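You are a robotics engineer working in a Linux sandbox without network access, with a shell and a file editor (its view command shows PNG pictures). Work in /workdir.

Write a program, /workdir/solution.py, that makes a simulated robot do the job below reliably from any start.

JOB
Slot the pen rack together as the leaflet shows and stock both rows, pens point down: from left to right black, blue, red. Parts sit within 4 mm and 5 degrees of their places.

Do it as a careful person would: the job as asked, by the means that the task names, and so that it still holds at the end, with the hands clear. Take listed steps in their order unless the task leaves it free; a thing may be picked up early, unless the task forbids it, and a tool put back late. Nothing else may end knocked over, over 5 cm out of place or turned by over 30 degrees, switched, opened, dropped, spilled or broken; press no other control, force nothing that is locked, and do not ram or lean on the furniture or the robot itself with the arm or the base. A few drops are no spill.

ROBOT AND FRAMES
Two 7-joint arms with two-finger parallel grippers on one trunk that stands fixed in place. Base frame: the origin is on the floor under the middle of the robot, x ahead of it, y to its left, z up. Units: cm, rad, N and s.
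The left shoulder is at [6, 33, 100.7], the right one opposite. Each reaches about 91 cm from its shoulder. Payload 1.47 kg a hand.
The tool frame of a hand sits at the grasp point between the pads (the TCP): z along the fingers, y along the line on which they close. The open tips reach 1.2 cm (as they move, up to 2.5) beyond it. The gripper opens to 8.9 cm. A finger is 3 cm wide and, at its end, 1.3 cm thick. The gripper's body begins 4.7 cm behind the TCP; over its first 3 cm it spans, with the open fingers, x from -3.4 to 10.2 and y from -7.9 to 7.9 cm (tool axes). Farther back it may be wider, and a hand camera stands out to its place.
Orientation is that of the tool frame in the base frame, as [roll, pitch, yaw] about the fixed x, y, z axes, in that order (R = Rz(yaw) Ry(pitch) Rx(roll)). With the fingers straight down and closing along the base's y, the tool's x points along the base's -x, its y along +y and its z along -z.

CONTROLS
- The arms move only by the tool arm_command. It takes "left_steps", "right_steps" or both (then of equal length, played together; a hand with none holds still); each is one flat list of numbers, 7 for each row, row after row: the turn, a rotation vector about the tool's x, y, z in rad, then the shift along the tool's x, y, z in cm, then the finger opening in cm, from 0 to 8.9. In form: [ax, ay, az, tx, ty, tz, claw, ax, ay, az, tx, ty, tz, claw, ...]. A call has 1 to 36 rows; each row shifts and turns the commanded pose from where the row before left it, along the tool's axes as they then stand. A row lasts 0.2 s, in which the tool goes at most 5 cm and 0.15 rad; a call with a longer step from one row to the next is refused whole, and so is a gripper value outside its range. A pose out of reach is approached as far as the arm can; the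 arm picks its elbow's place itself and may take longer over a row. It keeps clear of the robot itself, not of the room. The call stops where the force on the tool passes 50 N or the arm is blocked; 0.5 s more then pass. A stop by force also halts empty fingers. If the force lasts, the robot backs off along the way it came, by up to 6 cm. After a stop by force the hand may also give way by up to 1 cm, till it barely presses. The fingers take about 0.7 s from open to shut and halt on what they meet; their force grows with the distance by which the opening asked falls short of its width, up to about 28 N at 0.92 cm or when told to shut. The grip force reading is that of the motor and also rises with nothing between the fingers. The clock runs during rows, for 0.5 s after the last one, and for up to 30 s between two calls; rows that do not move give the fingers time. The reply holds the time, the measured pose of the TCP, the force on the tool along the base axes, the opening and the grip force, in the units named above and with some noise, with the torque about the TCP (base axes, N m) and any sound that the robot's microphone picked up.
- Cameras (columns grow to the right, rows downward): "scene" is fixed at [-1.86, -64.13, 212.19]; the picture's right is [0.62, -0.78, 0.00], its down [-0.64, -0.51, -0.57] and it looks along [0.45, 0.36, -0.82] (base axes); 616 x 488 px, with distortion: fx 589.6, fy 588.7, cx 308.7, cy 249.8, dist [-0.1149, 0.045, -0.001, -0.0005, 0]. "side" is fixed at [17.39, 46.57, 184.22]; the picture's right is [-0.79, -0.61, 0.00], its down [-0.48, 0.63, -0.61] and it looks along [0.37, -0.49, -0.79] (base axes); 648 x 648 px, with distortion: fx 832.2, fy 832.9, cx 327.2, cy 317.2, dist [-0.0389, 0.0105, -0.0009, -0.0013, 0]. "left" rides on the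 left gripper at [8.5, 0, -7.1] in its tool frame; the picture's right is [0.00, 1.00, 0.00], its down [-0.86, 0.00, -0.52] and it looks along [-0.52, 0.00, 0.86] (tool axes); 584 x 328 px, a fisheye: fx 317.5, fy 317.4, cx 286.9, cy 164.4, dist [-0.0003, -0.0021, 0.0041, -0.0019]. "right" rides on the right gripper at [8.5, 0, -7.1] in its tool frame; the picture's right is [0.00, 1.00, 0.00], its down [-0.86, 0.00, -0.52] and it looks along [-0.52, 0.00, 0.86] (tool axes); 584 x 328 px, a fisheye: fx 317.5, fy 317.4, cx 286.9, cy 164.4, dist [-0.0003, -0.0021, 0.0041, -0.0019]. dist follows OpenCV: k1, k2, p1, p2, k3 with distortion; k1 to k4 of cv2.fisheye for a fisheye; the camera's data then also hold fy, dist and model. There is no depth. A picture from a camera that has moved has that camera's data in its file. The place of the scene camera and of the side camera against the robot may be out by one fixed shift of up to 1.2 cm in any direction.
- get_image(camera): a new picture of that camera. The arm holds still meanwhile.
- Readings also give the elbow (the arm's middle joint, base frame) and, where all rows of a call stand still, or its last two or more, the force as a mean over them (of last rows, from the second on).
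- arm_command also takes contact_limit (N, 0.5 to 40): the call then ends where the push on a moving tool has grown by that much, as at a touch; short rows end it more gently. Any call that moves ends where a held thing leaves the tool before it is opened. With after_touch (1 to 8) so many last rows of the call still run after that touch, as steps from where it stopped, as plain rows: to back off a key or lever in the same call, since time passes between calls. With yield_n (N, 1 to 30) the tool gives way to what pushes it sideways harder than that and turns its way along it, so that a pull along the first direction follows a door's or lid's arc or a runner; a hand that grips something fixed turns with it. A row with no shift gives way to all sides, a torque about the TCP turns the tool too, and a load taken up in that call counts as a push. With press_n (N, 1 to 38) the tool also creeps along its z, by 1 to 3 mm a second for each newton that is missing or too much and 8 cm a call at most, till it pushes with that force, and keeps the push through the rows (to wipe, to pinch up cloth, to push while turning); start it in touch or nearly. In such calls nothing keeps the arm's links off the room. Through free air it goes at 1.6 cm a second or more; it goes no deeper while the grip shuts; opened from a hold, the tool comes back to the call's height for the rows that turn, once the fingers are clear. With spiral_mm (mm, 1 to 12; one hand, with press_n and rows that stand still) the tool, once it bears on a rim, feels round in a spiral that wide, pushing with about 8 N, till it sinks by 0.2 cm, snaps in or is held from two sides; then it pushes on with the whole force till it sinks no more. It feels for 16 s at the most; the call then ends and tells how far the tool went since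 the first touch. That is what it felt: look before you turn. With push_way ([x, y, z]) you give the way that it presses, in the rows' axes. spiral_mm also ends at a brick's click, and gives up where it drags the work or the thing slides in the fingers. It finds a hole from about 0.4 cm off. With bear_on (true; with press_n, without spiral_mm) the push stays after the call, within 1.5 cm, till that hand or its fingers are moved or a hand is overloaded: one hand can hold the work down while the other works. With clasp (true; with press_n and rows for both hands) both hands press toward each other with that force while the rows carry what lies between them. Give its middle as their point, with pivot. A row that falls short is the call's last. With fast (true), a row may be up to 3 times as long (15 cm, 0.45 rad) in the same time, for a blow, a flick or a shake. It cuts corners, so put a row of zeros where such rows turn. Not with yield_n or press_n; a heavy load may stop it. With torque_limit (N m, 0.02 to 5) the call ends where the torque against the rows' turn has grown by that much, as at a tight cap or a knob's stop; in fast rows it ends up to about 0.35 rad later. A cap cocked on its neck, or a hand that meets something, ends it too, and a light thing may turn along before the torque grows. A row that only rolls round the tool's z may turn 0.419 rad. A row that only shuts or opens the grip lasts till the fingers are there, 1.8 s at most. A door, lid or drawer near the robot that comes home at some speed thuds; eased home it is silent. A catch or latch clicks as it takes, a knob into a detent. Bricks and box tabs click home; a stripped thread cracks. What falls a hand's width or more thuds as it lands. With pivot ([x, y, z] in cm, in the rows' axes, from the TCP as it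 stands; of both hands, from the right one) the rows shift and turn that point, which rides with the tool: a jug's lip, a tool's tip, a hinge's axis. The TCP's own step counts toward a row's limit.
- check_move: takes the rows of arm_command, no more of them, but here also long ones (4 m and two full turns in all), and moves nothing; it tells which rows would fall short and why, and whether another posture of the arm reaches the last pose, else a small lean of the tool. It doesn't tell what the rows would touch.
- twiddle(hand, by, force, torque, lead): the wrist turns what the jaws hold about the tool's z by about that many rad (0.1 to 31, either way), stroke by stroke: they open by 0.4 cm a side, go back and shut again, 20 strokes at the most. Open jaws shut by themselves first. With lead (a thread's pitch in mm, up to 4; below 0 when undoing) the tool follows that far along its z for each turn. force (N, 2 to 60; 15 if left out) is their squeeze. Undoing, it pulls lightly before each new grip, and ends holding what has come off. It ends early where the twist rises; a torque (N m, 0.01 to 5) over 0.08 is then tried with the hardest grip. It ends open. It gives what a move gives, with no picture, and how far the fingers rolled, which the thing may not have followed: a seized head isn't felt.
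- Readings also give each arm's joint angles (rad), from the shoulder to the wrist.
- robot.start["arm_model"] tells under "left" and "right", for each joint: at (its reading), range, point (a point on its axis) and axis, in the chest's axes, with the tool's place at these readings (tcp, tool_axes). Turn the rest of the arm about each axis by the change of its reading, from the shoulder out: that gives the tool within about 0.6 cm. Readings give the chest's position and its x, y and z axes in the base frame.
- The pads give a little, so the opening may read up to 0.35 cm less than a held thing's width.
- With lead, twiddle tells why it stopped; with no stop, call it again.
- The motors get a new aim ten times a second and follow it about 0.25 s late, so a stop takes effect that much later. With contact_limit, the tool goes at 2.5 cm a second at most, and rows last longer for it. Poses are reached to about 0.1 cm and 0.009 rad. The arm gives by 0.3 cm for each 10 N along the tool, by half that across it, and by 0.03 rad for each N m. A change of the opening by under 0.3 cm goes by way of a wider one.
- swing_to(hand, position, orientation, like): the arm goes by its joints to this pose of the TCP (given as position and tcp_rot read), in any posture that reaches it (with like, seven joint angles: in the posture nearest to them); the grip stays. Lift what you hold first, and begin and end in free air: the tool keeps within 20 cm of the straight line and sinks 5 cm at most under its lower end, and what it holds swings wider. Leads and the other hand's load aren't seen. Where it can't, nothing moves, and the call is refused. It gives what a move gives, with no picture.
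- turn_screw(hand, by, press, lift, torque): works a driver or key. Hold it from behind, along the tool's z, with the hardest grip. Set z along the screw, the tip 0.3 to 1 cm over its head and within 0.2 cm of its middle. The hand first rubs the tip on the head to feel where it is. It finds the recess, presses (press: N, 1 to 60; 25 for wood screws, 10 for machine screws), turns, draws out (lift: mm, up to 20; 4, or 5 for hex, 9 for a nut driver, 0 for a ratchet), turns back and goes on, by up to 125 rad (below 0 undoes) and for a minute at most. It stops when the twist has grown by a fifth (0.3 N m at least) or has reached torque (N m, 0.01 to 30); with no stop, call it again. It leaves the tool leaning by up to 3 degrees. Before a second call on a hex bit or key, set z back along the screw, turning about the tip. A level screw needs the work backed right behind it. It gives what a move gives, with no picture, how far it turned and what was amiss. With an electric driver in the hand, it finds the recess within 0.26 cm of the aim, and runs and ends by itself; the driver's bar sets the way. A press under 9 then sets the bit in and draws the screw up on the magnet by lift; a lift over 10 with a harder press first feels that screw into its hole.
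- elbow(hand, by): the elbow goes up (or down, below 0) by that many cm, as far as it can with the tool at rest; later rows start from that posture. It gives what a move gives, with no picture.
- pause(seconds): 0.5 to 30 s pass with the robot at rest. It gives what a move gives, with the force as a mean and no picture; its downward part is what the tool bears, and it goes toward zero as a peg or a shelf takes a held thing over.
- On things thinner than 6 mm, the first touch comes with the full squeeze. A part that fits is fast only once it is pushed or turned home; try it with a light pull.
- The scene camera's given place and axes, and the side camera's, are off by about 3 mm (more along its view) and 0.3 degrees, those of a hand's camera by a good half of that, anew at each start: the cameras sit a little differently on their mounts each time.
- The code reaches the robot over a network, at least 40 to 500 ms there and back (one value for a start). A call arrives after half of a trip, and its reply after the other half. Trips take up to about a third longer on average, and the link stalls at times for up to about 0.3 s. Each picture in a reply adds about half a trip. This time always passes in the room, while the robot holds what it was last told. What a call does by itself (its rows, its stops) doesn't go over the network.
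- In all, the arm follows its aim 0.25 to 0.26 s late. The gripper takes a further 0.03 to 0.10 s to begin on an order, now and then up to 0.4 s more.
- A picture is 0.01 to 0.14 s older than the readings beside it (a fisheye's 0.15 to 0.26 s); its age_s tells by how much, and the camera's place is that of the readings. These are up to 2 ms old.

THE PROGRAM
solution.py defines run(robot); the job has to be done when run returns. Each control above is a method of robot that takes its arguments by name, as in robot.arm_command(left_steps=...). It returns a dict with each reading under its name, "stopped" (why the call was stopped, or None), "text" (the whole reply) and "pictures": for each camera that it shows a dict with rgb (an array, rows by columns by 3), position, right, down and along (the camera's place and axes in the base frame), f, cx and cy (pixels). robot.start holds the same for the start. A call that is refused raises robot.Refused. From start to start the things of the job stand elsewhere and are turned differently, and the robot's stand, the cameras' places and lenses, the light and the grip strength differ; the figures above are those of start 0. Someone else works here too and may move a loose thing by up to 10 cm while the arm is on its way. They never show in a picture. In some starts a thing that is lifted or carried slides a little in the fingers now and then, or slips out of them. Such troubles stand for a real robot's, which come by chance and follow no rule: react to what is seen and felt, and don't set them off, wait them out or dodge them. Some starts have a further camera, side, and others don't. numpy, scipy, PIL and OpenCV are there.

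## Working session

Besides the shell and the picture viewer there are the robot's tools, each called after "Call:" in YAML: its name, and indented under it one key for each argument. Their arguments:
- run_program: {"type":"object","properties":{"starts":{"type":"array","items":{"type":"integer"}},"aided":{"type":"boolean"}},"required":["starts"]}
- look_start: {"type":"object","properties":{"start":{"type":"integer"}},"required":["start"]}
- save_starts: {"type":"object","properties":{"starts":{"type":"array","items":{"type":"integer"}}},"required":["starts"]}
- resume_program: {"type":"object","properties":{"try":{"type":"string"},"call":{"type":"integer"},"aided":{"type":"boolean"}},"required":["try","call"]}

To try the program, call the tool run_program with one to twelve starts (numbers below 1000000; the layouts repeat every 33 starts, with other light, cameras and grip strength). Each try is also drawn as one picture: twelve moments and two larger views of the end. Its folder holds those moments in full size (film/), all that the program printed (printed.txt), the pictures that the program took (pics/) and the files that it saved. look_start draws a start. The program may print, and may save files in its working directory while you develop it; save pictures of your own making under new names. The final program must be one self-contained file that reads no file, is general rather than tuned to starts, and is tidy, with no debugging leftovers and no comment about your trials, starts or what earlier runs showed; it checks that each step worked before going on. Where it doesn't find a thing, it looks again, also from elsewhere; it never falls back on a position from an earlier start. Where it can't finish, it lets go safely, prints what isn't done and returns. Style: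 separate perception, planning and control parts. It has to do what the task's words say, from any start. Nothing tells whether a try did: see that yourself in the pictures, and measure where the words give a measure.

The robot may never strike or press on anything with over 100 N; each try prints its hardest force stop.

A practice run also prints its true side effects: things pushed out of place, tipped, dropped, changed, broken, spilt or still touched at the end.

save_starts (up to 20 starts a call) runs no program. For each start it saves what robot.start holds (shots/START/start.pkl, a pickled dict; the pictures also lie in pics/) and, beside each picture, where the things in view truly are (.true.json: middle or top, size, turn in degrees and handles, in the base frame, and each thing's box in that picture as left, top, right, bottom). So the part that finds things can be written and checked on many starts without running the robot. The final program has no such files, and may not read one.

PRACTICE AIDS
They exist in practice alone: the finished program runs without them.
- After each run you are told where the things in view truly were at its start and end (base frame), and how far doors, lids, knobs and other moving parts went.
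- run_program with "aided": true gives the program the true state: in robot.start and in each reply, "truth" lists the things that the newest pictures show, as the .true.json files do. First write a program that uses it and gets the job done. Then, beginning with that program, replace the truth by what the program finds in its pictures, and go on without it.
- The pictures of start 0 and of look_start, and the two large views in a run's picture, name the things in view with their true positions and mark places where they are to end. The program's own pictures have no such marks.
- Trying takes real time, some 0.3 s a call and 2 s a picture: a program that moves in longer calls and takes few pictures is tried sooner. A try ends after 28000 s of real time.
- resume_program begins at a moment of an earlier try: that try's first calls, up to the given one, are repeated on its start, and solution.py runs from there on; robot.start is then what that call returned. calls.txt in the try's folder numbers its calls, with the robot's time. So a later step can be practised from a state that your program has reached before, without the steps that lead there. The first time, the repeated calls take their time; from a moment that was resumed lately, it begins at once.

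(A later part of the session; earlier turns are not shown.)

```bash
cd /workdir && wc -l src/*.py && cat src/00_head.py src/10_geometry.py src/20_shapes.py
```

```text
   24 src/00_head.py
  191 src/10_geometry.py
  222 src/20_shapes.py
  203 src/30_vision.py
  132 src/35_find.py
  170 src/38_scene.py
   86 src/40_body.py
  203 src/45_plan.py
  136 src/50_control.py
  335 src/60_job.py
 1702 total
"""Assemble the slot-together pen rack and stock it with pens.

Lengths are in cm, forces in N and angles in degrees unless a name says otherwise.
Poses are 4 x 4 matrices in the robot's base frame.
"""

import contextlib
import itertools
import math

import cv2
import numpy as np
from scipy.sparse.csgraph import dijkstra
from scipy.spatial.transform import Rotation


class Trouble(Exception):
    """A step did not work; the message says what was seen or felt."""


class Blocked(Trouble):
    """An arm has no way to where it should go; nothing has moved."""


# ======================================================================
# Geometry
# ======================================================================

X, Y, Z = np.eye(3)


def unit(v):
    v = np.asarray(v, float)
    return v / np.maximum(np.linalg.norm(v, axis=-1, keepdims=True), 1e-12)


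def turn(vector):
    """Rotation matrix of a rotation vector."""
    angle = math.sqrt(vector[0] ** 2 + vector[1] ** 2 + vector[2] ** 2)
    if angle < 1e-12:
        return np.eye(3)
    x, y, z = vector[0] / angle, vector[1] / angle, vector[2] / angle
    k = np.array([[0, -z, y], [z, 0, -x], [-y, x, 0]])
    return np.eye(3) + math.sin(angle) * k + (1 - math.cos(angle)) * k @ k


def turn_vector(rotation):
    """Rotation vector of a rotation matrix."""
    skew = np.array([rotation[2, 1] - rotation[1, 2], rotation[0, 2] - rotation[2, 0],
                     rotation[1, 0] - rotation[0, 1]]) / 2
    sine, cosine = math.sqrt(skew @ skew), (np.trace(rotation) - 1) / 2
    if cosine < -0.99:
        return Rotation.from_matrix(rotation).as_rotvec()
    return skew if sine < 1e-9 else skew * math.atan2(sine, cosine) / sine


def pose(rotation=None, position=(0, 0, 0)):
    result = np.eye(4)
    if rotation is not None:
        result[:3, :3] = rotation
    result[:3, 3] = position
    return result


def shift(x=0.0, y=0.0, z=0.0):
    return pose(None, (x, y, z))


def spin(axis, degrees):
    return pose(turn(np.asarray(axis, float) * math.radians(degrees)))


def inverse(frame):
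    return pose(frame[:3, :3].T, -frame[:3, :3].T @ frame[:3, 3])


def squared(frame):
    """The frame with its rounding errors taken out."""
    left, _, right = np.linalg.svd(frame[:3, :3])
    return pose(left @ right, frame[:3, 3])


def moved(frame, offset):
    """The frame shifted along the base axes."""
    return pose(frame[:3, :3], frame[:3, 3] + offset)


def apply(frame, points):
    return np.asarray(points, float) @ frame[:3, :3].T + frame[:3, 3]


def as_frame(twist):
    """Small motion [shift, rotation vector] as a frame."""
    return pose(turn(twist[3:]), twist[:3])


def as_twist(frame):
    return np.concatenate([frame[:3, 3], turn_vector(frame[:3, :3])])


def line(a, b, step, degrees):
    """Poses along the straight way from a to b, both included, at most a step and an angle apart."""
    twist = as_twist(inverse(a) @ b)
    count = max(1, math.ceil(max(np.linalg.norm(twist[:3]) / step, math.degrees(np.linalg.norm(twist[3:])) / degrees)))
    shares = np.linspace(0, 1, count + 1)[:, None]
    rotations = Rotation.from_rotvec(shares * twist[3:]).as_matrix()
    return a @ frames_from(rotations[..., 0], rotations[..., 2], shares * twist[:3])


def gap_between(a, b):
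    """Distance in cm and angle in degrees between two poses."""
    twist = as_twist(inverse(a) @ b)
    return np.array([np.linalg.norm(twist[:3]), math.degrees(np.linalg.norm(twist[3:]))])


def heading(vector):
    return math.degrees(math.atan2(vector[1], vector[0]))


def slant(vector):
    """Angle in degrees between a direction and straight up."""
    return math.degrees(math.acos(np.clip(unit(vector)[2], -1, 1)))


def wrap(degrees):
    return (degrees + 180) % 360 - 180


def hand_pose(position, azimuth, tilt=0.0, roll=0.0):
    """Tool pose with the fingers down and the camera side toward the azimuth.

    Tilt swings the fingers toward the camera side, roll swings them along the closing line.
    """
    return shift(*position) @ spin(Z, azimuth) @ spin(X, 180) @ spin(Y, tilt) @ spin(X, roll)


class Boxes:
    """A set of oriented boxes, for hiding edges and for clearance checks."""

    def __init__(self, frames=(), halves=()):
        self.frames = np.reshape(np.array(frames, float), (-1, 4, 4))
        self.halves = np.reshape(np.array(halves, float), (-1, 3))

    @classmethod
    def spanning(cls, *spans):
        """Axis-aligned boxes, each given as (x0, x1, y0, y1, z0, z1)."""
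        spans = np.reshape(np.array(spans, float), (-1, 3, 2))
        return cls([shift(*middle) for middle in spans.mean(2)], abs(spans[..., 1] - spans[..., 0]) / 2)

    @classmethod
    def joined(cls, sets):
        sets = [cls()] + list(sets)
        return cls(np.concatenate([s.frames for s in sets]), np.concatenate([s.halves for s in sets]))

    def placed(self, frame):
        return Boxes(frame @ self.frames, self.halves)

    def local(self, points):
        """Points in each box's axes: boxes by points by 3."""
        return (points[None] - self.frames[:, None, :3, 3]) @ self.frames[:, :3, :3]

    def hides(self, points, eye, slack=0.04):
        """Which points have a box between them and the eye."""
        if not len(self.frames) or not len(points):
            return np.zeros(len(points), bool)
        start, end = self.local(points), self.local(eye[None])
        halves = self.halves[:, None] - slack
        outside = (abs(end) > halves).any(2)
        way = end - start
        way[abs(way) < 1e-9] = 1e-9
        low, high = (-halves - start) / way, (halves - start) / way
        enter, leave = np.minimum(low, high).max(2), np.maximum(low, high).min(2)
        return ((enter < leave) & (leave > 0) & (enter < 1) & outside).any(0)

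    def grown(self, margin):
        return Boxes(self.frames, self.halves + margin)

    def gaps(self, frames, halves, cap=4.0):
        """For boxes given as frames (..., 4, 4) and halves (..., 3): the room to this set, up to cap."""
        shape = frames.shape[:-2]
        frames, halves = frames.reshape(-1, 4, 4), np.broadcast_to(halves, shape + (3,)).reshape(-1, 3)
        result = np.full(len(frames), cap)
        if len(self.frames) and len(frames):
            excess = np.maximum(abs(self.local(frames[:, :3, 3])) - self.halves[:, None], 0)
            mine, theirs = np.nonzero(np.linalg.norm(excess, axis=2) < np.linalg.norm(halves, axis=1) + cap)
            np.minimum.at(result, theirs, separation(self.frames[mine], self.halves[mine], frames[theirs], halves[theirs]))
        return result.reshape(shape)


def separation(frames_a, a, frames_b, b):
    """Widest gap between paired boxes with halves a and b along a separating axis; below 0 they overlap."""
    back = frames_a[:, :3, :3].transpose(0, 2, 1)
    r = back @ frames_b[:, :3, :3]
    t = back @ (frames_b[:, :3, 3:] - frames_a[:, :3, 3:])
    size, a, b = abs(r), a[:, :, None], b[:, None, :]
    faces_a = abs(t) - a - (size * b).sum(2, keepdims=True)
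    faces_b = abs((r * t).sum(1, keepdims=True)) - b - (size * a).sum(1, keepdims=True)
    i, j = [1, 2, 0], [2, 0, 1]
    edges = (abs(t[:, j] * r[:, i] - t[:, i] * r[:, j]) - a[:, i] * size[:, j] - a[:, j] * size[:, i]
             - b[:, :, i] * size[:, :, j] - b[:, :, j] * size[:, :, i] - 1e-4) / np.sqrt(1.0001 - r * r)
    return np.maximum(np.maximum(faces_a.max((1, 2)), faces_b.max((1, 2))), edges.max((1, 2)))


def frames_from(x_axes, z_axes, positions):
    """A stack of poses from stacks of axes and positions."""
    frames = np.zeros((len(positions), 4, 4))
    frames[:, :3] = np.stack([x_axes, np.cross(z_axes, x_axes), z_axes, positions], -1)
    frames[:, 3, 3] = 1
    return frames


def dot(a, b):
    return (a * b).sum(-1, keepdims=True)


# ======================================================================
# The things: their shapes, and where they belong in the rack
# ======================================================================

class Shape:
    """A rigid thing in its own axes: boxes that fill it and samples along its edges.

    Each sample has the direction of its edge, the normals of the broad and of the narrow face
    that meet there, and the way across the narrow face to the edge on its other side.
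    """

    def __init__(self, colour, *spans, spacing=0.45):
        self.colour, self.boxes, self.spacing = colour, Boxes.spanning(*spans), spacing
        self.points, self.along, self.broad, self.narrow, self.across = (np.zeros((0, 3)) for _ in range(5))

    def add_edge(self, a, b, broad, narrow, depth):
        a, b = np.array(a, float), np.array(b, float)
        length = np.linalg.norm(b - a)
        if length < 0.3:
            return
        end = min(0.25, length / 2)
        count = int((length - 2 * end) / self.spacing) + 1
        spots = np.linspace(end, length - end, count) if count > 1 else np.array([length / 2])
        direction = (b - a) / length
        self.points = np.vstack([self.points, a + spots[:, None] * direction])
        for name, value in (("along", direction), ("broad", broad), ("narrow", narrow),
                            ("across", -depth * np.asarray(broad))):
            setattr(self, name, np.vstack([getattr(self, name), np.tile(value, (count, 1))]))

    def add_rim(self, corners, normal, depth, hole=False):
        """A closed outline on a broad face; its walls reach depth behind that face."""
        corners = np.array(corners, float)
        following = np.roll(corners, -1, 0)
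        sense = np.sign(np.cross(corners, following).sum(0) @ normal) * (-1 if hole else 1)
        for a, b in zip(corners, following):
            self.add_edge(a, b, normal, sense * np.cross(unit(b - a), normal), depth)

    def add_block(self, x0, x1, y0, y1, z0, z1):
        """Top rim and upright edges of a block."""
        corners = [(x0, y0, z1), (x1, y0, z1), (x1, y1, z1), (x0, y1, z1)]
        self.add_rim(corners, Z, z1 - z0)
        for x, y, _ in corners:
            self.add_edge((x, y, z0), (x, y, z1), X * np.sign(2 * x - x0 - x1), Y * np.sign(2 * y - y0 - y1), x1 - x0)

    def add_sheet(self, corners, normal, holes=()):
        """Both rims of a flat part and of its holes, and its sharp corners; these are given in its middle plane."""
        corners = np.array(corners, float)
        for side in (normal, -normal):
            self.add_rim(corners + side * SHEET / 2, side, SHEET)
            for hole in holes:
                self.add_rim(np.array(hole) + side * SHEET / 2, side, SHEET, hole=True)
        legs = np.roll(corners, -1, 0) - corners
        axis = normal * np.sign(np.cross(corners, legs).sum(0) @ normal)
        for corner, before, after in zip(corners, np.roll(legs, 1, 0), legs):
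            if np.cross(unit(before), unit(after)) @ axis > 0.9:
                self.add_edge(corner - normal * SHEET / 2, corner + normal * SHEET / 2, np.cross(unit(before), axis),
                              np.cross(unit(after), axis), np.linalg.norm(after))

    def edges(self, eye):
        """Edge samples turned to the eye: points, directions, ways inward, whether they are contours,
        and the way across the narrow face where that face shows."""
        ray = eye - self.points
        broad, narrow = dot(self.broad, ray)[:, 0] > 0, dot(self.narrow, ray)[:, 0] > 0
        shown = broad | narrow
        return [values[shown] for values in (self.points, self.along, -self.broad - self.narrow, broad != narrow,
                                             self.across * narrow[:, None])]


class RoundShape:
    """A turned thing along its z axis, given as (height, radius) pairs, with heights where its colour changes."""

    colour = "any"

    def __init__(self, profile, bands, *spans):
        heights, radii = np.array(profile, float).T
        self.boxes = Boxes.spanning(*spans)
        self.heights = np.arange(heights[0] + 0.3, heights[-1] - 0.2, 0.3)
        self.radii = np.interp(self.heights, heights, radii)
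        self.arcs = np.array([(*band, angle) for band in bands for angle in (-0.35, 0, 0.35)]
                             + [(*profile[-1], angle) for angle in np.linspace(1.7, 2 * math.pi - 1.7, 7)])

    def edges(self, eye):
        near = unit([eye[0], eye[1], 0])
        side = np.cross(Z, near)
        flanks = [self.heights[:, None] * Z + sign * self.radii[:, None] * side for sign in (1, -1)]
        height, radius, angle = self.arcs.T[..., None]
        points = np.vstack(flanks + [height * Z + radius * (np.cos(angle) * near + np.sin(angle) * side)])
        along = np.vstack([np.tile(Z, (2 * len(self.heights), 1)), np.cos(angle) * side - np.sin(angle) * near])
        return points, along, points * [-1, -1, 0], np.ones(len(points), bool), np.zeros_like(points)


def centred(x, y, length, width, z):
    return [(x + sx * length / 2, y + sy * width / 2, z) for sx, sy in ((-1, -1), (1, -1), (1, 1), (-1, 1))]


SHEET = 0.5                                  # thickness of all flat parts
SLAB_TOP, STEP_TOP, GROOVE_FLOOR = 2.0, 5.4, 0.6
GROOVE_Y, GROOVE_LENGTH = 6.61, 13.02
SIDE_LENGTH, SIDE_HEIGHT = 12.9, 12.4
ROW_X = (-3.95, 1.65)                        # front row, back row
SHOULDER_Z = (5.38, 8.8)                     # where the plates rest on a side panel
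TAB_LENGTH, TAB_HEIGHT = 1.6, 1.0
COLUMN_Y = (3.6, 0.0, -3.6)                  # left to right, seen from the front
HOLE, POCKET_DEPTH = 1.46, 1.0
FORK_X, FORK_FLOOR, NOTCH_DEPTH = 5.04, 10.24, 2.0
PLATE_WIDTH, PLATE_LENGTH = 3.8, 16.6
HEADER_LENGTH, HEADER_HEIGHT = 17.6, 12.5
PEN_LENGTH = 14.2
COLOURS = ("black", "blue", "red")


def base_shape():
    slab, step = (-7.55, 7.55, -8.5, 8.5, 0, SLAB_TOP), (-0.54, 3.83, -5.8, 5.8, SLAB_TOP, STEP_TOP)
    shape = Shape("white", slab, step)
    shape.add_block(*slab)
    shape.add_block(*step)
    for y in (GROOVE_Y, -GROOVE_Y):
        shape.add_rim(centred(0, y, GROOVE_LENGTH, 0.62, SLAB_TOP), Z, SLAB_TOP - GROOVE_FLOOR, hole=True)
    for (x, z), y in itertools.product(zip(ROW_X, (SLAB_TOP, STEP_TOP)), COLUMN_Y):
        shape.add_rim(centred(x, y, HOLE, HOLE, z), Z, POCKET_DEPTH, hole=True)
    return shape


def side_shape():
    """Origin in the middle of the bottom edge, x toward the fork."""
    end, half, (low, high), top = SIDE_LENGTH / 2, SHEET / 2, SHOULDER_Z, SIDE_HEIGHT
    riser, near, far = 3.93, FORK_X - 0.3, FORK_X + 0.3
    tabs = [(x - TAB_LENGTH / 2, x + TAB_LENGTH / 2, z, z + TAB_HEIGHT) for x, z in zip(ROW_X, SHOULDER_Z)]
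    pieces = [(-end, end, 0, low), (-0.85, end, low, high), (riser, end, high, FORK_FLOOR),
              (riser, near, FORK_FLOOR, top), (far, end, FORK_FLOOR, top)] + tabs
    shape = Shape("white", *[(x0, x1, -half, half, z0, z1) for x0, x1, z0, z1 in pieces], spacing=0.35)

    def over(x0, x1, z0, z1):
        return [(x0, z0), (x0, z1 - 0.2), (x0 + 0.2, z1), (x1 - 0.2, z1), (x1, z1 - 0.2), (x1, z0)]

    fork = [(near - 0.13, top), (near, top - 0.13), (near, FORK_FLOOR), (far, FORK_FLOOR), (far, top - 0.13), (far + 0.13, top)]
    outline = ([(-end, 0), (-end, low)] + over(*tabs[0]) + [(-1.66, low), (-0.83, high)] + over(*tabs[1])
               + [(riser, high), (riser, top)] + fork + [(end, top), (end, 0)])
    shape.add_sheet([(x, 0, z) for x, z in outline], Y)
    return shape


def plate_shape():
    """Origin in the very middle, y along its length."""
    x, y, z = PLATE_WIDTH / 2, PLATE_LENGTH / 2, SHEET / 2
    shape = Shape("white", (-x, x, -y, y, -z, z), spacing=0.35)
    holes = [centred(0, at, HOLE, HOLE, 0) for at in COLUMN_Y] + [centred(0, at, 1.72, 0.62, 0) for at in (GROOVE_Y, -GROOVE_Y)]
    shape.add_sheet(centred(0, 0, PLATE_WIDTH, PLATE_LENGTH, 0), Z, holes)
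    return shape


def header_shape():
    """Origin in the middle of the bottom edge, x toward its back."""
    end, top, half = HEADER_LENGTH / 2, HEADER_HEIGHT, SHEET / 2
    shape = Shape("white", (-half, half, -end, end, 0, top))
    inner, outer = GROOVE_Y - 0.32, GROOVE_Y + 0.32
    left = [(inner, 0), (inner, NOTCH_DEPTH), (outer, NOTCH_DEPTH), (outer, 0), (end, 0),
            (end, top - 0.7), (end - 0.25, top - 0.25), (end - 0.7, top)]
    shape.add_sheet([(0, y, z) for y, z in left + [(-y, z) for y, z in reversed(left)]], X)
    return shape


def block_shape(depth, width, height):
    span = (-depth / 2, depth / 2, -width / 2, width / 2, 0, height)
    shape = Shape("wood", span)
    shape.add_block(*span)
    return shape


BASE, SIDE, PLATE, HEADER = base_shape(), side_shape(), plate_shape(), header_shape()
HOLDER, PEN_BLOCK = block_shape(12.5, 20.0, 2.0), block_shape(9.0, 12.5, 5.0)
PEN = RoundShape([(0, 0.1), (1.55, 0.45), (2.0, 0.5), (12.9, 0.51), (13.05, 0.3), (PEN_LENGTH, 0.3)],
                 [(1.55, 0.45), (5.05, 0.5), (7.82, 0.5), (13.05, 0.3)],
                 (-0.55, 0.55, -0.55, 0.55, 0, 13.05), (-0.3, 0.3, -0.3, 0.3, 13.05, PEN_LENGTH))
LEAFLET = Shape("white")                     # origin in the middle of its front foot, x toward its back
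LEAFLET.boxes = Boxes([spin(Y, 25) @ shift(1, 0, 15)], [(1.5, 21.5, 15.5)])
SPINS = {SIDE: [0], HEADER: [0], PLATE: [0, 180], PEN: range(0, 360, 15)}      # turns about z that leave a part the same


class Seat:
    """A part's place in the axes of the base, whose x runs from its front to its back.

    Ends are the points of the part that must find their openings, and guides the seats of the parts that have
    these openings (None for the base). Over its place, the part reaches them at the height entry,
    and is clear of the rack at the height clear.
    """

    def __init__(self, name, shape, frame, ends, guides, entry, clear=None, colour=None):
        self.name, self.shape, self.frame, self.ends, self.guides = name, shape, frame, np.array(ends, float), guides
        self.entry, self.clear, self.colour = entry, clear or entry, colour
        self.hover = self.clear + 1.2


def rack_steps():
    """The seats, step by step as in the leaflet."""
    corners, slots = np.outer((1, -1), SIDE_LENGTH / 2 * X), np.outer((1, -1), GROOVE_Y * Y)
    sides = [Seat(f"{name} side panel", SIDE, shift(0, y, GROOVE_FLOOR), corners, [None, None], SLAB_TOP - GROOVE_FLOOR)
             for name, y in (("left", GROOVE_Y), ("right", -GROOVE_Y))]
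    plates = [Seat(f"{name} hole plate", PLATE, shift(x, 0, GROOVE_FLOOR + z + SHEET / 2), slots - SHEET / 2 * Z, sides, TAB_HEIGHT)
              for name, x, z in zip(("front", "back"), ROW_X, SHOULDER_Z)]
    header = Seat("header", HEADER, shift(FORK_X, 0, GROOVE_FLOOR + FORK_FLOOR - NOTCH_DEPTH), slots, sides,
                  NOTCH_DEPTH, NOTCH_DEPTH + SIDE_HEIGHT - FORK_FLOOR)
    pens = [Seat(f"{colour} pen of the {name} row", PEN, shift(x, y, floor), [(0, 0, 0)], [plate],
                 plate.frame[2, 3] + SHEET / 2 - floor, colour=colour)
            for name, x, floor, plate in (("back", ROW_X[1], STEP_TOP - POCKET_DEPTH, plates[1]),
                                          ("front", ROW_X[0], SLAB_TOP - POCKET_DEPTH, plates[0]))
            for colour, y in zip(COLOURS, COLUMN_Y)]
    return [sides, plates, [header], pens[:3], pens[3:]]


STEPS = rack_steps()
SEATS = [seat for step in STEPS for seat in step]

# Places in the axes of the panel holder and of the pen block.
HOLDER_SLOTS = [shift(x, 0, 0.6) for x in (-4.5, 0.0, 4.5)]
BLOCK_HOLES = [shift(x, y, 0.6) for x in (-2.4, 2.4) for y in (4.2, 0.0, -4.2)]
HOLDER_ROOM = Boxes.spanning(*[(x - 0.4, x + 0.4 + lean, -end, end, 2, 13)
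                               for x, end, lean in ((-4.5, 6.6, 0), (0, 6.6, 0), (4.5, 8.9, 0.7))])
BLOCK_ROOM = Boxes.joined(PEN.boxes.placed(hole) for hole in BLOCK_HOLES)
REST_HEIGHT = 1.2
```

```bash
cd /workdir && cat src/30_vision.py
```

```text
# ======================================================================
# Perception: pictures and model fitting
# ======================================================================

LABELS = {"table": 0, "white": 1, "wood": 2}
PIXEL_NOISE = 0.5                            # of one edge sample, allowing for errors that neighbours share
SHAPE_NOISE = 0.02                           # how far a real edge may lie from that of its shape
MOUNT_SPREAD = np.array([0.2, 0.2, 0.3, 0.003, 0.003, 0.003])


def camera_pose(picture):
    return squared(pose(np.column_stack([picture["right"], picture["down"], picture["along"]]), picture["position"]))


class Camera:
    """A lens, and how the camera has been found to sit against its given pose."""

    def __init__(self, picture):
        self.focal = np.array([picture["f"], picture.get("fy", picture["f"])])
        self.centre = np.array([picture["cx"], picture["cy"]])
        self.size = np.array(np.shape(picture["rgb"])[1::-1])
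        self.fisheye = picture.get("model") == "fisheye"
        self.dist = np.concatenate([np.ravel(picture.get("dist", [])), np.zeros(5)])
        self.error, self.gains = np.eye(4), None

    def develop(self, rgb):
        """A picture smoothed, and scaled so that the brightest things in the camera's first one are white."""
        image = cv2.GaussianBlur(np.asarray(rgb, np.float32), (0, 0), 0.6)
        if self.gains is None:
            darkest = image.min(2)
            self.gains = 200 / image[darkest >= np.percentile(darkest, 98)].mean(0)
        return image * self.gains

    def project(self, local):
        x, y, z, k = local[..., 0], local[..., 1], local[..., 2], self.dist
        if self.fisheye:
            radius = np.hypot(x, y) + 1e-12
            angle = np.minimum(np.arctan2(radius, z), 1.4)
            a2 = angle * angle
            scale = angle * (1 + a2 * (k[0] + a2 * (k[1] + a2 * (k[2] + a2 * k[3])))) / radius
            u, v = x * scale, y * scale
        else:
            x, y = x / np.maximum(z, 1e-3), y / np.maximum(z, 1e-3)
            r2 = np.minimum(x * x + y * y, 1.0)
            scale = 1 + r2 * (k[0] + r2 * (k[1] + r2 * k[4]))
            u = x * scale + 2 * k[2] * x * y + k[3] * (r2 + 2 * x * x)
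            v = y * scale + k[2] * (r2 + 2 * y * y) + 2 * k[3] * x * y
        return np.stack([u, v], -1) * self.focal + self.centre


class View:
    """A camera at one place, with the robot's parts that block its sight, and the picture if one was taken."""

    def __init__(self, camera, given, blocked, rgb=None):
        self.camera, self.given, self.blocked = camera, given, blocked
        self.image = None if rgb is None else camera.develop(rgb)

    @property
    def pose(self):
        return self.given @ self.camera.error

    def project(self, points):
        frame = self.pose
        return self.camera.project((points - frame[:3, 3]) @ frame[:3, :3])

    def sees(self, points, others):
        """Which points lie in the picture with nothing before them."""
        pixels = self.project(points)
        result = ((pixels >= 4) & (pixels <= self.camera.size - 5)).all(-1)
        result[result] = ~Boxes.joined([others, self.blocked]).hides(points[result], self.pose[:3, 3])
        return result

    def colours(self, pixels):
        """Colours at pixel positions given in an array of shape (n, m, 2)."""
        return cv2.remap(self.image, pixels.astype(np.float32), None, cv2.INTER_LINEAR, borderMode=cv2.BORDER_REPLICATE)


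def label(colours):
    """How much each colour looks like the green table, a white part or wood, from 0 to 1."""
    red, green, blue = np.moveaxis(np.log(colours + 4), -1, 0)
    greenish = np.clip((green - (red + blue) / 2 - 0.05) / 0.08, 0, 1)
    warm, cold = np.clip((red - blue - 0.25) / 0.2, 0, 1), np.clip((blue - red - 0.3) / 0.2, 0, 1)
    bright = np.clip((colours[..., 1] - 45) / 30, 0, 1)
    brown = np.clip((red - green - 0.04) / 0.08, 0, 1) * (red - blue > 0.12)
    wood = np.maximum(warm, brown) * (red - green < 0.75) * np.clip((colours[..., 0] - 25) / 20, 0, 1)
    return np.stack([greenish * (1 - warm) * (1 - cold), (1 - greenish) * (1 - warm) * (1 - cold) * bright, wood], -1)


class Outline:
    """The edge samples of a thing that one view can measure, and where the picture really has them."""

    def __init__(self, view, shape, frame, others, stride=1):
        self.view, self.colour = view, shape.colour
        eye = apply(inverse(frame), view.pose[:3, 3])
        points, along, inward, contour, across = (values[::stride] for values in shape.edges(eye))
        hiding = Boxes.joined([others, shape.boxes.placed(frame)]) if isinstance(shape, Shape) else others
        seen = view.sees(apply(frame, points), hiding)
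        points, along, inward, contour, across = (values[seen] for values in (points, along, inward, contour, across))
        pixels, ahead, within, beside = view.project(apply(frame, points + np.stack([0 * along, 0.1 * along, 0.1 * inward, across])))
        tangent = unit(ahead - pixels)
        normal = tangent[:, ::-1] * [1, -1]
        normal *= np.where(dot(within - pixels, normal) > 0, -1, 1)      # out of the thing
        width = abs(dot(beside - pixels, normal))[:, 0]
        blurred = (width > 0.6) & (width < 4)           # two edges too close to tell apart
        keep = (contour | ~blurred) & (np.linalg.norm(ahead - pixels, axis=1) > 0.25)
        self.points, self.pixels, self.tangent, self.normal = points[keep], pixels[keep], tangent[keep], normal[keep]
        zoom = view.camera.focal[0] / np.linalg.norm(eye - points, axis=1)
        self.weight = (np.where(blurred, 0.15, np.where(contour, 1.0, 0.6)) / (PIXEL_NOISE ** 2 + (SHAPE_NOISE * zoom) ** 2))[keep]
        self.leeway = np.maximum(np.where(blurred, 1.6, 0.9), 2.5 * SHAPE_NOISE * zoom)[keep]
        self.contour, self.found = contour[keep], np.ones(len(self.points), bool)

    def plausible(self, profile):
        """Along each sample's line of colours: where an edge would have the thing on its inner side."""
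        table, white, wood = np.moveaxis(label(profile), -1, 0)
        own = {"white": white, "wood": wood, "any": 1 - table}[self.colour]
        inner, outer, contour = own[:, :-10], own[:, 10:], self.contour[:, None]
        if self.colour == "wood":
            return np.where(contour, inner - outer, inner - white[:, 10:]) > 0.2
        return np.where(contour, outer - inner, 0.0) < 0.4

    def search(self, reach):
        """Move each sample to the best edge of its direction within reach pixels."""
        if not len(self.points):
            return self
        steps = np.arange(-reach - 1.5, reach + 1.51, 0.25)
        line = self.pixels[:, None] + steps[:, None] * self.normal[:, None]
        before, middle, after = (self.view.colours(line + k * self.tangent[:, None]) for k in (-1, 0, 1))
        profile = (before + middle + after) / 3
        strength = np.linalg.norm(profile[:, 6:-2] - profile[:, 2:-6], axis=2)
        crosswise = np.linalg.norm(after - before, axis=2)[:, 5:-5] / 2
        inner, steps = strength[:, 1:-1], steps[4:-4]
        peak = (inner >= strength[:, 2:]) & (inner > strength[:, :-2]) & (inner > np.maximum(9, 1.8 * crosswise))
        merit = np.where(peak & self.plausible(profile), np.sqrt(inner) * np.exp(-1.1 * (steps[1:-1] / reach) ** 2), 0)
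        rough = steps[merit.argmax(1) + 1]
        mass = np.exp(-0.5 * (steps - rough[:, None]) ** 2) * strength ** 2
        fine = (mass * steps).sum(1) / np.maximum(mass.sum(1), 1e-9)
        self.pixels = self.pixels + (rough + np.clip(1.5 * (fine - rough), -0.4, 0.4))[:, None] * self.normal
        self.found = merit.max(1) > 0
        return self

    def linearise(self, frame):
        """World points, their misses in pixels across the edge, and how these change as the points shift."""
        world = apply(frame, self.points)
        pixels = self.view.project(world + np.vstack([np.zeros(3), 0.01 * np.eye(3)])[:, None])
        return world, dot(pixels[0] - self.pixels, self.normal)[:, 0], dot(pixels[1:] - pixels[0], self.normal)[..., 0].T / 0.01


def twist_slopes(world, slopes, axes):
    """Slopes against a small motion of the points in the given axes."""
    local = slopes @ axes[:3, :3]
    return np.hstack([local, np.cross(apply(inverse(axes), world), local)])


class Fit:
    """The pose at which a shape's edges best meet those in the pictures.

    The pose may leave the guess by about the spread: shifts in cm and turns in rad, in the given axes.
    Cameras listed as free have their mounts corrected along with it.
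    """

    def __init__(self, shape, guess, views, spread, others=Boxes(), axes=None, reaches=(6, 3, 2), start=None, free=()):
        axes = guess if axes is None else axes
        prior = np.concatenate([spread] + [MOUNT_SPREAD] * len(free)) ** -2.0
        state = np.concatenate([np.zeros(6) if start is None else start] + [as_twist(camera.error) for camera in free])
        self.frame = axes @ as_frame(state[:6]) @ inverse(axes) @ guess
        for reach in reaches:
            outlines = [Outline(view, shape, self.frame, others).search(reach) for view in views]
            for scale in (reach / 2, reach / 4, max(0.4, reach / 6)):
                self.information, pull, self.misses = np.diag(prior), prior * state, []
                for outline in outlines:
                    world, misses, slopes = outline.linearise(self.frame)
                    rows = np.hstack([twist_slopes(world, slopes, axes @ as_frame(state[:6]))]
                                     + [-twist_slopes(world, slopes, outline.view.pose) * (camera is outline.view.camera)
                                        for camera in free])
                    weights = outline.weight * outline.found / (1 + (misses / scale) ** 2)
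                    self.information = self.information + rows.T @ (rows * weights[:, None])
                    pull = pull + rows.T @ (weights * misses)
                    self.misses.append(misses)
                state = state - np.linalg.solve(self.information, pull)
                self.frame = axes @ as_frame(state[:6]) @ inverse(axes) @ guess
                for index, camera in enumerate(free, 1):
                    camera.error = as_frame(state[6 * index:6 * index + 6])
        self.frame, self.outlines = squared(self.frame), outlines
        self.counts = np.array([len(outline.points) for outline in outlines])
        self.hits = np.array([(outline.found & (abs(misses) < outline.leeway)).sum() for outline, misses in zip(outlines, self.misses)])
        self.support = self.hits.sum() / (self.counts.sum() + 5.0)
        self.evidence = self.hits.sum() - 0.45 * self.counts.sum()


def best_of(fits):
    return max(fits, key=lambda fit: fit.evidence, default=None)


def search_fit(shape, guess, views, spread, others, axes=None, enough=0.8):
    """A fit from the guess; where that is poor, the best of those from around the guess."""
    best = Fit(shape, guess, views, spread, others, axes, reaches=(6, 3, 2))
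    loose = spread * (spread > [0.25, 0.25, 0.25, 0.025, 0.025, 0.025])
    for start in (sign * step for step in np.diag(loose) if step.any() for sign in (1, -1)):
        if best.support < enough:
            best = best_of([best, Fit(shape, guess, views, spread, others, axes, reaches=(9, 5, 3, 2), start=start)])
    return best
```

```bash
cd /workdir && cat src/35_find.py src/38_scene.py
```

```text
# ======================================================================
# Perception: finding the things on the table
# ======================================================================

TABLE_Z = 74.0
WORK_AREA = ((42.0, 108.0), (-56.0, 64.0))
CELL = 0.5

# How far a guess of a pose may be out: shifts in cm and turns in rad.
STANDING = np.array([1.0, 1.0, 0.03, 0.002, 0.002, 0.12])        # a thing on the table
UNMOVED = np.array([0.15, 0.15, 0.03, 0.002, 0.002, 0.015])      # the same, if nobody has touched it
IN_HAND = {SIDE: np.array([0.4, 0.04, 0.4, 0.006, 0.1, 0.006]), HEADER: np.array([0.4, 0.04, 0.4, 0.006, 0.1, 0.006]),
           PLATE: np.array([0.2, 0.04, 0.2, 0.012, 0.1, 0.012]), PEN: np.array([0.3, 0.1, 0.4, 0.01, 0.1, 0.01])}      # tool's axes
SLOTTED = {SIDE: np.array([0.15, 0.15, 0.05, 0.05, 0.004, 0.015]), HEADER: np.array([0.15, 0.2, 0.05, 0.004, 0.05, 0.015]),
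           PLATE: np.array([0.3, 0.3, 0.05, 0.01, 0.02, 0.02]), PEN: np.array([0.2, 0.2, 0.1, 0.04, 0.04, 1e-4])}
LEANING = {SIDE: np.eye(6)[3], HEADER: np.eye(6)[4]}             # the turn by which a panel leans in its slot
UNSEATED = np.array([0, 0, 0.25, 0.01, 0.01, 0])                 # more, where a part may not have gone home


def plan_grid(height):
    xs, ys = (np.arange(low, high, CELL) for low, high in WORK_AREA)
    return np.stack(np.meshgrid(xs, ys, [height], indexing="ij"), -1)[:, :, 0]


def plan_maps(views, colour, height, others):
    """Two maps of the level plane at a height: how much it looks like the colour, and whether it does in all views."""
    grid = plan_grid(height)
    total, count, always = np.zeros(grid.shape[:2]), np.zeros(grid.shape[:2]), np.ones(grid.shape[:2])
    for view in views:
        seen = view.sees(grid.reshape(-1, 3), others).reshape(grid.shape[:2])
        labels = label(view.colours(view.project(grid)))
        total += seen * (labels[..., LABELS[colour]] - labels[..., LABELS["table"]] * (colour != "table"))
        count += seen
        always = np.where(seen, np.minimum(always, labels[..., LABELS[colour]]), always)
    return (total / np.maximum(count, 1)).astype(np.float32), np.where(count > 0, always, 0.2).astype(np.float32)


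def spot(views, others, colour, depth, width, height, count, yaws=range(-90, 90, 4), open_back=False):
    """Likely places, best first, of a level rectangle of one colour with something else around it."""
    grid, (alike, always) = plan_grid(height), plan_maps(views, colour, height, others)
    span = int((math.hypot(depth, width) / 2 + 2.5) / CELL)
    offsets = np.stack(np.meshgrid(*[np.arange(-span, span + 1) * CELL] * 2, [0], indexing="ij"), -1)[:, :, 0]
    scores = []
    for yaw in yaws:
        local = offsets @ spin(Z, yaw)[:3, :3]
        outside = np.maximum(abs(local[..., 0]) - depth / 2, abs(local[..., 1]) - width / 2)
        inside = np.clip(0.5 - outside / CELL, 0, 1).astype(np.float32)
        ring = ((outside > 0.3) & (outside < 1.8) & ~(open_back & (local[..., 0] > depth / 2))).astype(np.float32)
        scores.append(cv2.filter2D(alike, -1, inside / inside.sum()) - 1.5 * cv2.filter2D(always, -1, ring / ring.sum()))
    best, which, places = np.max(scores, 0), np.argmax(scores, 0), []
    while len(places) < count and best.max() > 0.15:
        at = np.unravel_index(best.argmax(), best.shape)
        places.append(shift(grid[at][0], grid[at][1], TABLE_Z) @ spin(Z, yaws[which[at]]))
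        best[np.linalg.norm(grid - grid[at], axis=2) < 3.0] = -np.inf
    return places


def upright(frame, height=TABLE_Z):
    return shift(frame[0, 3], frame[1, 3], height) @ spin(Z, heading(frame[:3, 0]))


def find_stand(shape, contents, views, others, last_seen):
    """The base, the panel holder or the pen block; contents is the room that what stands in it may fill."""
    depth, width, height = 2 * shape.boxes.halves[0]
    guesses = spot(views, others, shape.colour, depth, width, TABLE_Z + height, 2)
    if shape is BASE:
        guesses = [guess @ spin(Z, yaw) for guess in guesses for yaw in (0, 90, 180, 270)]
    return best_of(Fit(shape, guess, views, STANDING, Boxes.joined([others, contents.placed(guess)]), reaches=(8, 4, 2.5, 2))
                   for guess in guesses + last_seen)


def find_plates(views, others, heights=(REST_HEIGHT,)):
    """Fits of a hole plate lying level, best first, each at another place."""
    fits = [Fit(PLATE, moved(guess, (height + SHEET / 2) * Z), views, STANDING, others, reaches=(7, 4, 2.5, 2))
            for height in heights for guess in spot(views, others, "white", PLATE_WIDTH, PLATE_LENGTH, TABLE_Z + height + SHEET, 6)]
    return distinct(fits, 3.0)


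def find_leaflet(views, others):
    """Rough pose of the leaflet, from the pale strip where it meets the table."""
    places = spot(views, others, "white", 4.0, 42.0, TABLE_Z, 1, range(-46, 47, 2), open_back=True)
    return places[0] @ shift(-2.0, 0, 0) if places else None


def distinct(fits, distance):
    kept = []
    for fit in sorted(fits, key=lambda fit: -fit.support):
        if all(gap_between(fit.frame, other.frame)[0] > distance for other in kept):
            kept.append(fit)
    return kept


def find_panels(holder, views, others):
    """For each slot of the holder, the shape and fit of the panel that suits it best."""
    found = [None] * len(HOLDER_SLOTS)
    for _ in range(2):
        for index, slot in enumerate(HOLDER_SLOTS):
            hiding = Boxes.joined([others] + [entry[0].boxes.placed(entry[1].frame) for at, entry in enumerate(found)
                                              if entry and at != index and entry[1].support > 0.45])
            options = [(shape, holder @ slot @ spin(Z, yaw)) for shape, yaw in ((SIDE, 90), (SIDE, -90), (HEADER, 0))]
            found[index] = max(((shape, Fit(shape, guess, views, SLOTTED[shape], hiding, start=lean * LEANING[shape]))
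                                for shape, guess in options for lean in (-0.05, 0.0, 0.05)), key=lambda entry: entry[1].evidence)
    return found


def print_faces_front(header, views, others):
    """Whether the blue band shows on the front of the header (1), on its back (-1) or is not seen (0)."""
    votes = 0.0
    for side in (-1, 1):
        band = apply(header, [(side * 0.3, y, z) for y in np.arange(-7.5, 7.6, 0.5) for z in (10.0, 10.6, 11.2)])
        for view in views:
            seen = view.sees(band, Boxes.joined([others, HEADER.boxes.placed(header)]))
            if seen.any():
                red, _, blue = view.colours(view.project(band[seen])[None])[0].T
                votes -= side * ((blue > 1.4 * red).sum() - 0.15 * seen.sum())
    return int(np.sign(votes)) if abs(votes) > 5 else 0


def pen_colour(pen, views, others):
    """Colour of the barrel of a pen at this pose, or None if no pen shows there."""
    barrel = apply(pen, np.arange(8.0, 12.1, 0.2)[:, None] * Z)
    votes = dict.fromkeys(COLOURS + (None,), 0.0)
    for view in views:
        broadside = np.linalg.norm(np.cross(unit(view.pose[:3, 3] - barrel[-1]), pen[:3, 2]))
        seen = view.sees(barrel, others) & (broadside > 0.2)
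        for red, green, blue in view.colours(view.project(barrel[seen])[None])[0] + 8 if seen.any() else ():
            dark = max(red, green, blue) < 65
            colour = "red" if red > 1.75 * green else "blue" if blue > 1.3 * max(red, green) else "black" if dark else None
            votes[colour] += broadside * (1.0 if colour else 0.5)
    return max(votes, key=votes.get) if sum(votes.values()) >= 2 else None


# ======================================================================
# Perception: what stands where
# ======================================================================

NAMES = {BASE: "base", HOLDER: "panel holder", PEN_BLOCK: "pen block", LEAFLET: "leaflet",
         SIDE: "side panel", PLATE: "hole plate", HEADER: "header", PEN: "pen"}
SEEN = 0.45                                  # share of a thing's edges that must show for it to count as there


def furniture(x=64.0, y=-6.0):
    """The table under a work place, and the room to either side in front of it, where shop furniture may stand."""
    return Boxes.spanning((x - 20, x + 70, y - 90, y + 110, TABLE_Z - 10, TABLE_Z - 0.5),
                          (-10, x - 13, y + 52, y + 120, 0, 101), (-10, x - 20, y - 120, y - 75, 0, 101))


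class Thing:
    """A part or a stand: its pose, the stand that carries it, the seat that it is in and the grasp that holds it."""

    def __init__(self, shape, frame, carrier=None):
        self.shape, self.frame, self.carrier, self.name = shape, frame, carrier, NAMES[shape]
        self.seat = self.grasp = self.colour = None

    @property
    def boxes(self):
        return self.shape.boxes.placed(self.frame)

    @property
    def doubt(self):
        """How far the pose may be out, and in which axes."""
        if self.grasp is not None:
            return IN_HAND[self.shape], self.frame @ self.grasp.tool @ self.grasp.pinch
        return UNMOVED if self.carrier is None else SLOTTED[self.shape], self.frame


class Scene:
    """Everything on the table, as last seen."""

    def __init__(self):
        self.things, self.stands, self.views, self.furniture = [], {}, [], furniture()

    @property
    def base(self):
        return self.stands[BASE]

    def add(self, shape, frame, carrier=None):
        self.things.append(Thing(shape, frame, carrier))
        return self.things[-1]

    def boxes(self, *without):
        return Boxes.joined(thing.boxes for thing in self.things if thing not in without)

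    def obstacles(self, *without):
        return Boxes.joined([self.furniture, self.boxes(*without)])

    def loose(self, shape, colour=None):
        return [thing for thing in self.things if thing.shape is shape and thing.seat is None and thing.colour == colour]

    def carried_by(self, stand):
        return [thing for thing in self.things if thing.carrier is stand]

    def part_in(self, seat):
        return next((thing for thing in self.things if thing.seat is seat), None)

    def open_seats(self):
        """The empty seats of the first step that is not done."""
        empty = ([seat for seat in step if self.part_in(seat) is None] for step in STEPS)
        return next((seats for seats in empty if seats), [])

    def relocate(self, thing, frame):
        """Give a thing a new pose; what it carries goes along."""
        change = frame @ inverse(thing.frame)
        for other in [thing] + self.carried_by(thing):
            other.frame = squared(change @ other.frame)

    def survey(self, views):
        """Find the stands, the leaflet and the plates that lie about anew, in pictures from above."""
        self.views = views
        found = [thing for thing in self.things if thing.grasp is not None]
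        for shape, room in ((BASE, Boxes()), (HOLDER, HOLDER_ROOM), (PEN_BLOCK, BLOCK_ROOM)):
            stand = self.find_stand(shape, room, views, Boxes.joined(thing.boxes for thing in found))
            found += [stand] + self.carried_by(stand)
        leaflet = find_leaflet(views, Boxes.joined(thing.boxes for thing in found))
        if leaflet is None:
            raise Trouble("the leaflet is not to be seen")
        self.things = found + [Thing(LEAFLET, leaflet)]
        missing = 2 - sum(thing.shape is PLATE for thing in found)
        for fit in find_plates(views, self.boxes(), (REST_HEIGHT, 0.0))[:missing] if missing else ():
            note('plate', rpy(fit.frame), fit.hits, fit.counts, round(fit.support, 2))
            if fit.support > 0.6:
                self.add(PLATE, fit.frame)

    def find_stand(self, shape, room, views, others):
        stand = self.stands.get(shape)
        if stand is not None:
            room = Boxes.joined(thing.boxes.placed(inverse(stand.frame)) for thing in self.carried_by(stand))
        fit = find_stand(shape, room, views, others, [] if stand is None else [upright(stand.frame)])
        if fit is not None and not self.stands:           # the first find also shows how the cameras sit
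            fit = Fit(shape, fit.frame, views, STANDING, reaches=(4, 2.5, 2), free=list({view.camera: 0 for view in views}))
        note('stand', NAMES[shape], fit and (rpy(fit.frame), fit.hits, fit.counts, round(fit.support, 2)))
        if fit is None or fit.support < SEEN:
            raise Trouble(f"the {NAMES[shape]} is not to be seen")
        if not self.stands:
            self.furniture = furniture(*fit.frame[:2, 3])
        if stand is None:
            stand = self.stands[shape] = self.add(shape, fit.frame)
        self.relocate(stand, fit.frame)
        return stand

    def take_stock(self, stand, views):
        """Find anew what stands in the panel holder or in the pen block."""
        self.things = [thing for thing in self.things if thing.carrier is not stand]
        (self.find_panels if stand.shape is HOLDER else self.find_pens)(stand, views)

    def find_panels(self, holder, views):
        for shape, fit in find_panels(holder.frame, views, self.boxes()):
            note('slot', NAMES[shape], rpy(fit.frame), fit.hits, fit.counts, round(fit.support, 2))
            if fit.support > SEEN:
                reversed_print = shape is HEADER and print_faces_front(fit.frame, views, self.boxes()) < 0
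                self.add(shape, fit.frame @ spin(Z, 180 * reversed_print), holder)

    def find_pens(self, block, views):
        pens = [self.add(PEN, block.frame @ hole, block) for hole in BLOCK_HOLES]
        for pen in pens:
            fit = search_fit(PEN, pen.frame, views, SLOTTED[PEN], self.boxes(pen), enough=0.5)
            pen.frame, pen.colour = fit.frame, pen_colour(fit.frame, views, self.boxes(pen))
            note('pen', pen.colour, rpy(fit.frame), fit.hits, fit.counts, round(fit.support, 2))
            if pen.colour is None and fit.support < SEEN:
                self.things.remove(pen)

    def measure(self, thing, views, slack=0.0, needed=True):
        """Bring the pose of a thing up to date. If it is not there, that is trouble."""
        others, (spread, axes) = self.boxes(thing), thing.doubt
        if spread is UNMOVED:
            guess = upright(thing.frame, TABLE_Z if thing.shape in self.stands else thing.frame[2, 3])
            fit = Fit(thing.shape, guess, views, UNMOVED, others)
            if fit.support < 0.7:
                wider = search_fit(thing.shape, guess, views, STANDING, others)
                fit = wider if wider.evidence > fit.evidence + 12 else fit
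        else:
            fit = search_fit(thing.shape, thing.frame, views, spread + slack, others, axes, enough=0.55 if thing.shape is PEN else 0.75)
        note('measure', thing.name, rpy(fit.frame), 'd', tw(inverse(axes) @ fit.frame @ inverse(thing.frame) @ axes), fit.hits, fit.counts, round(fit.support, 2))
        if fit.counts.sum() < (20 if thing.shape is PEN else 50) and not needed:
            return
        if fit.support < SEEN:
            raise Trouble(f"the {thing.name} is not where it was")
        self.relocate(thing, fit.frame)

    def mouths(self, seat):
        """Where the openings for a part's ends now are."""
        points = apply(moved(seat.frame, seat.entry * Z), seat.ends)
        return np.array([apply(self.part_in(guide).frame @ inverse(guide.frame) if guide else self.base.frame, point)
                         for guide, point in zip(seat.guides, points)])

    def misfit(self, part, seat):
        """The part's pose in the axes of the seat, as a shift in cm and a turn in degrees."""
        errors = [as_twist(inverse(self.base.frame @ seat.frame) @ part.frame @ spin(Z, angle)) for angle in SPINS[part.shape]]
        error = min(errors, key=lambda error: abs(error[5]))
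        return error[:3], np.degrees(error[3:]) * [1, 1, part.shape is not PEN]

    def bare_places(self):
        """Poses at which a plate could lie on the bare table."""
        bare, grid = plan_maps(self.views, "table", TABLE_Z, self.boxes())[1] > 0.3, plan_grid(TABLE_Z + SHEET / 2)
        points = np.array(list(itertools.product(np.arange(-4, 4.1, 1.0), np.arange(-11, 11.1, 1.0), [0])))
        places = np.array([shift(*at) @ spin(Z, yaw) for at in grid[::5, ::5].reshape(-1, 3) for yaw in range(-80, 81, 20)])
        cells = np.round((points @ places[:, :3, :3].transpose(0, 2, 1) + places[:, None, :3, 3] - grid[0, 0])[..., :2] / CELL).astype(int)
        inside = ((cells >= 0) & (cells < bare.shape)).all((1, 2))
        places = places[inside][bare[cells[inside, :, 0], cells[inside, :, 1]].all(1)]
        return places[self.boxes().gaps(places, PLATE.boxes.halves[0]) > 2.0]
```

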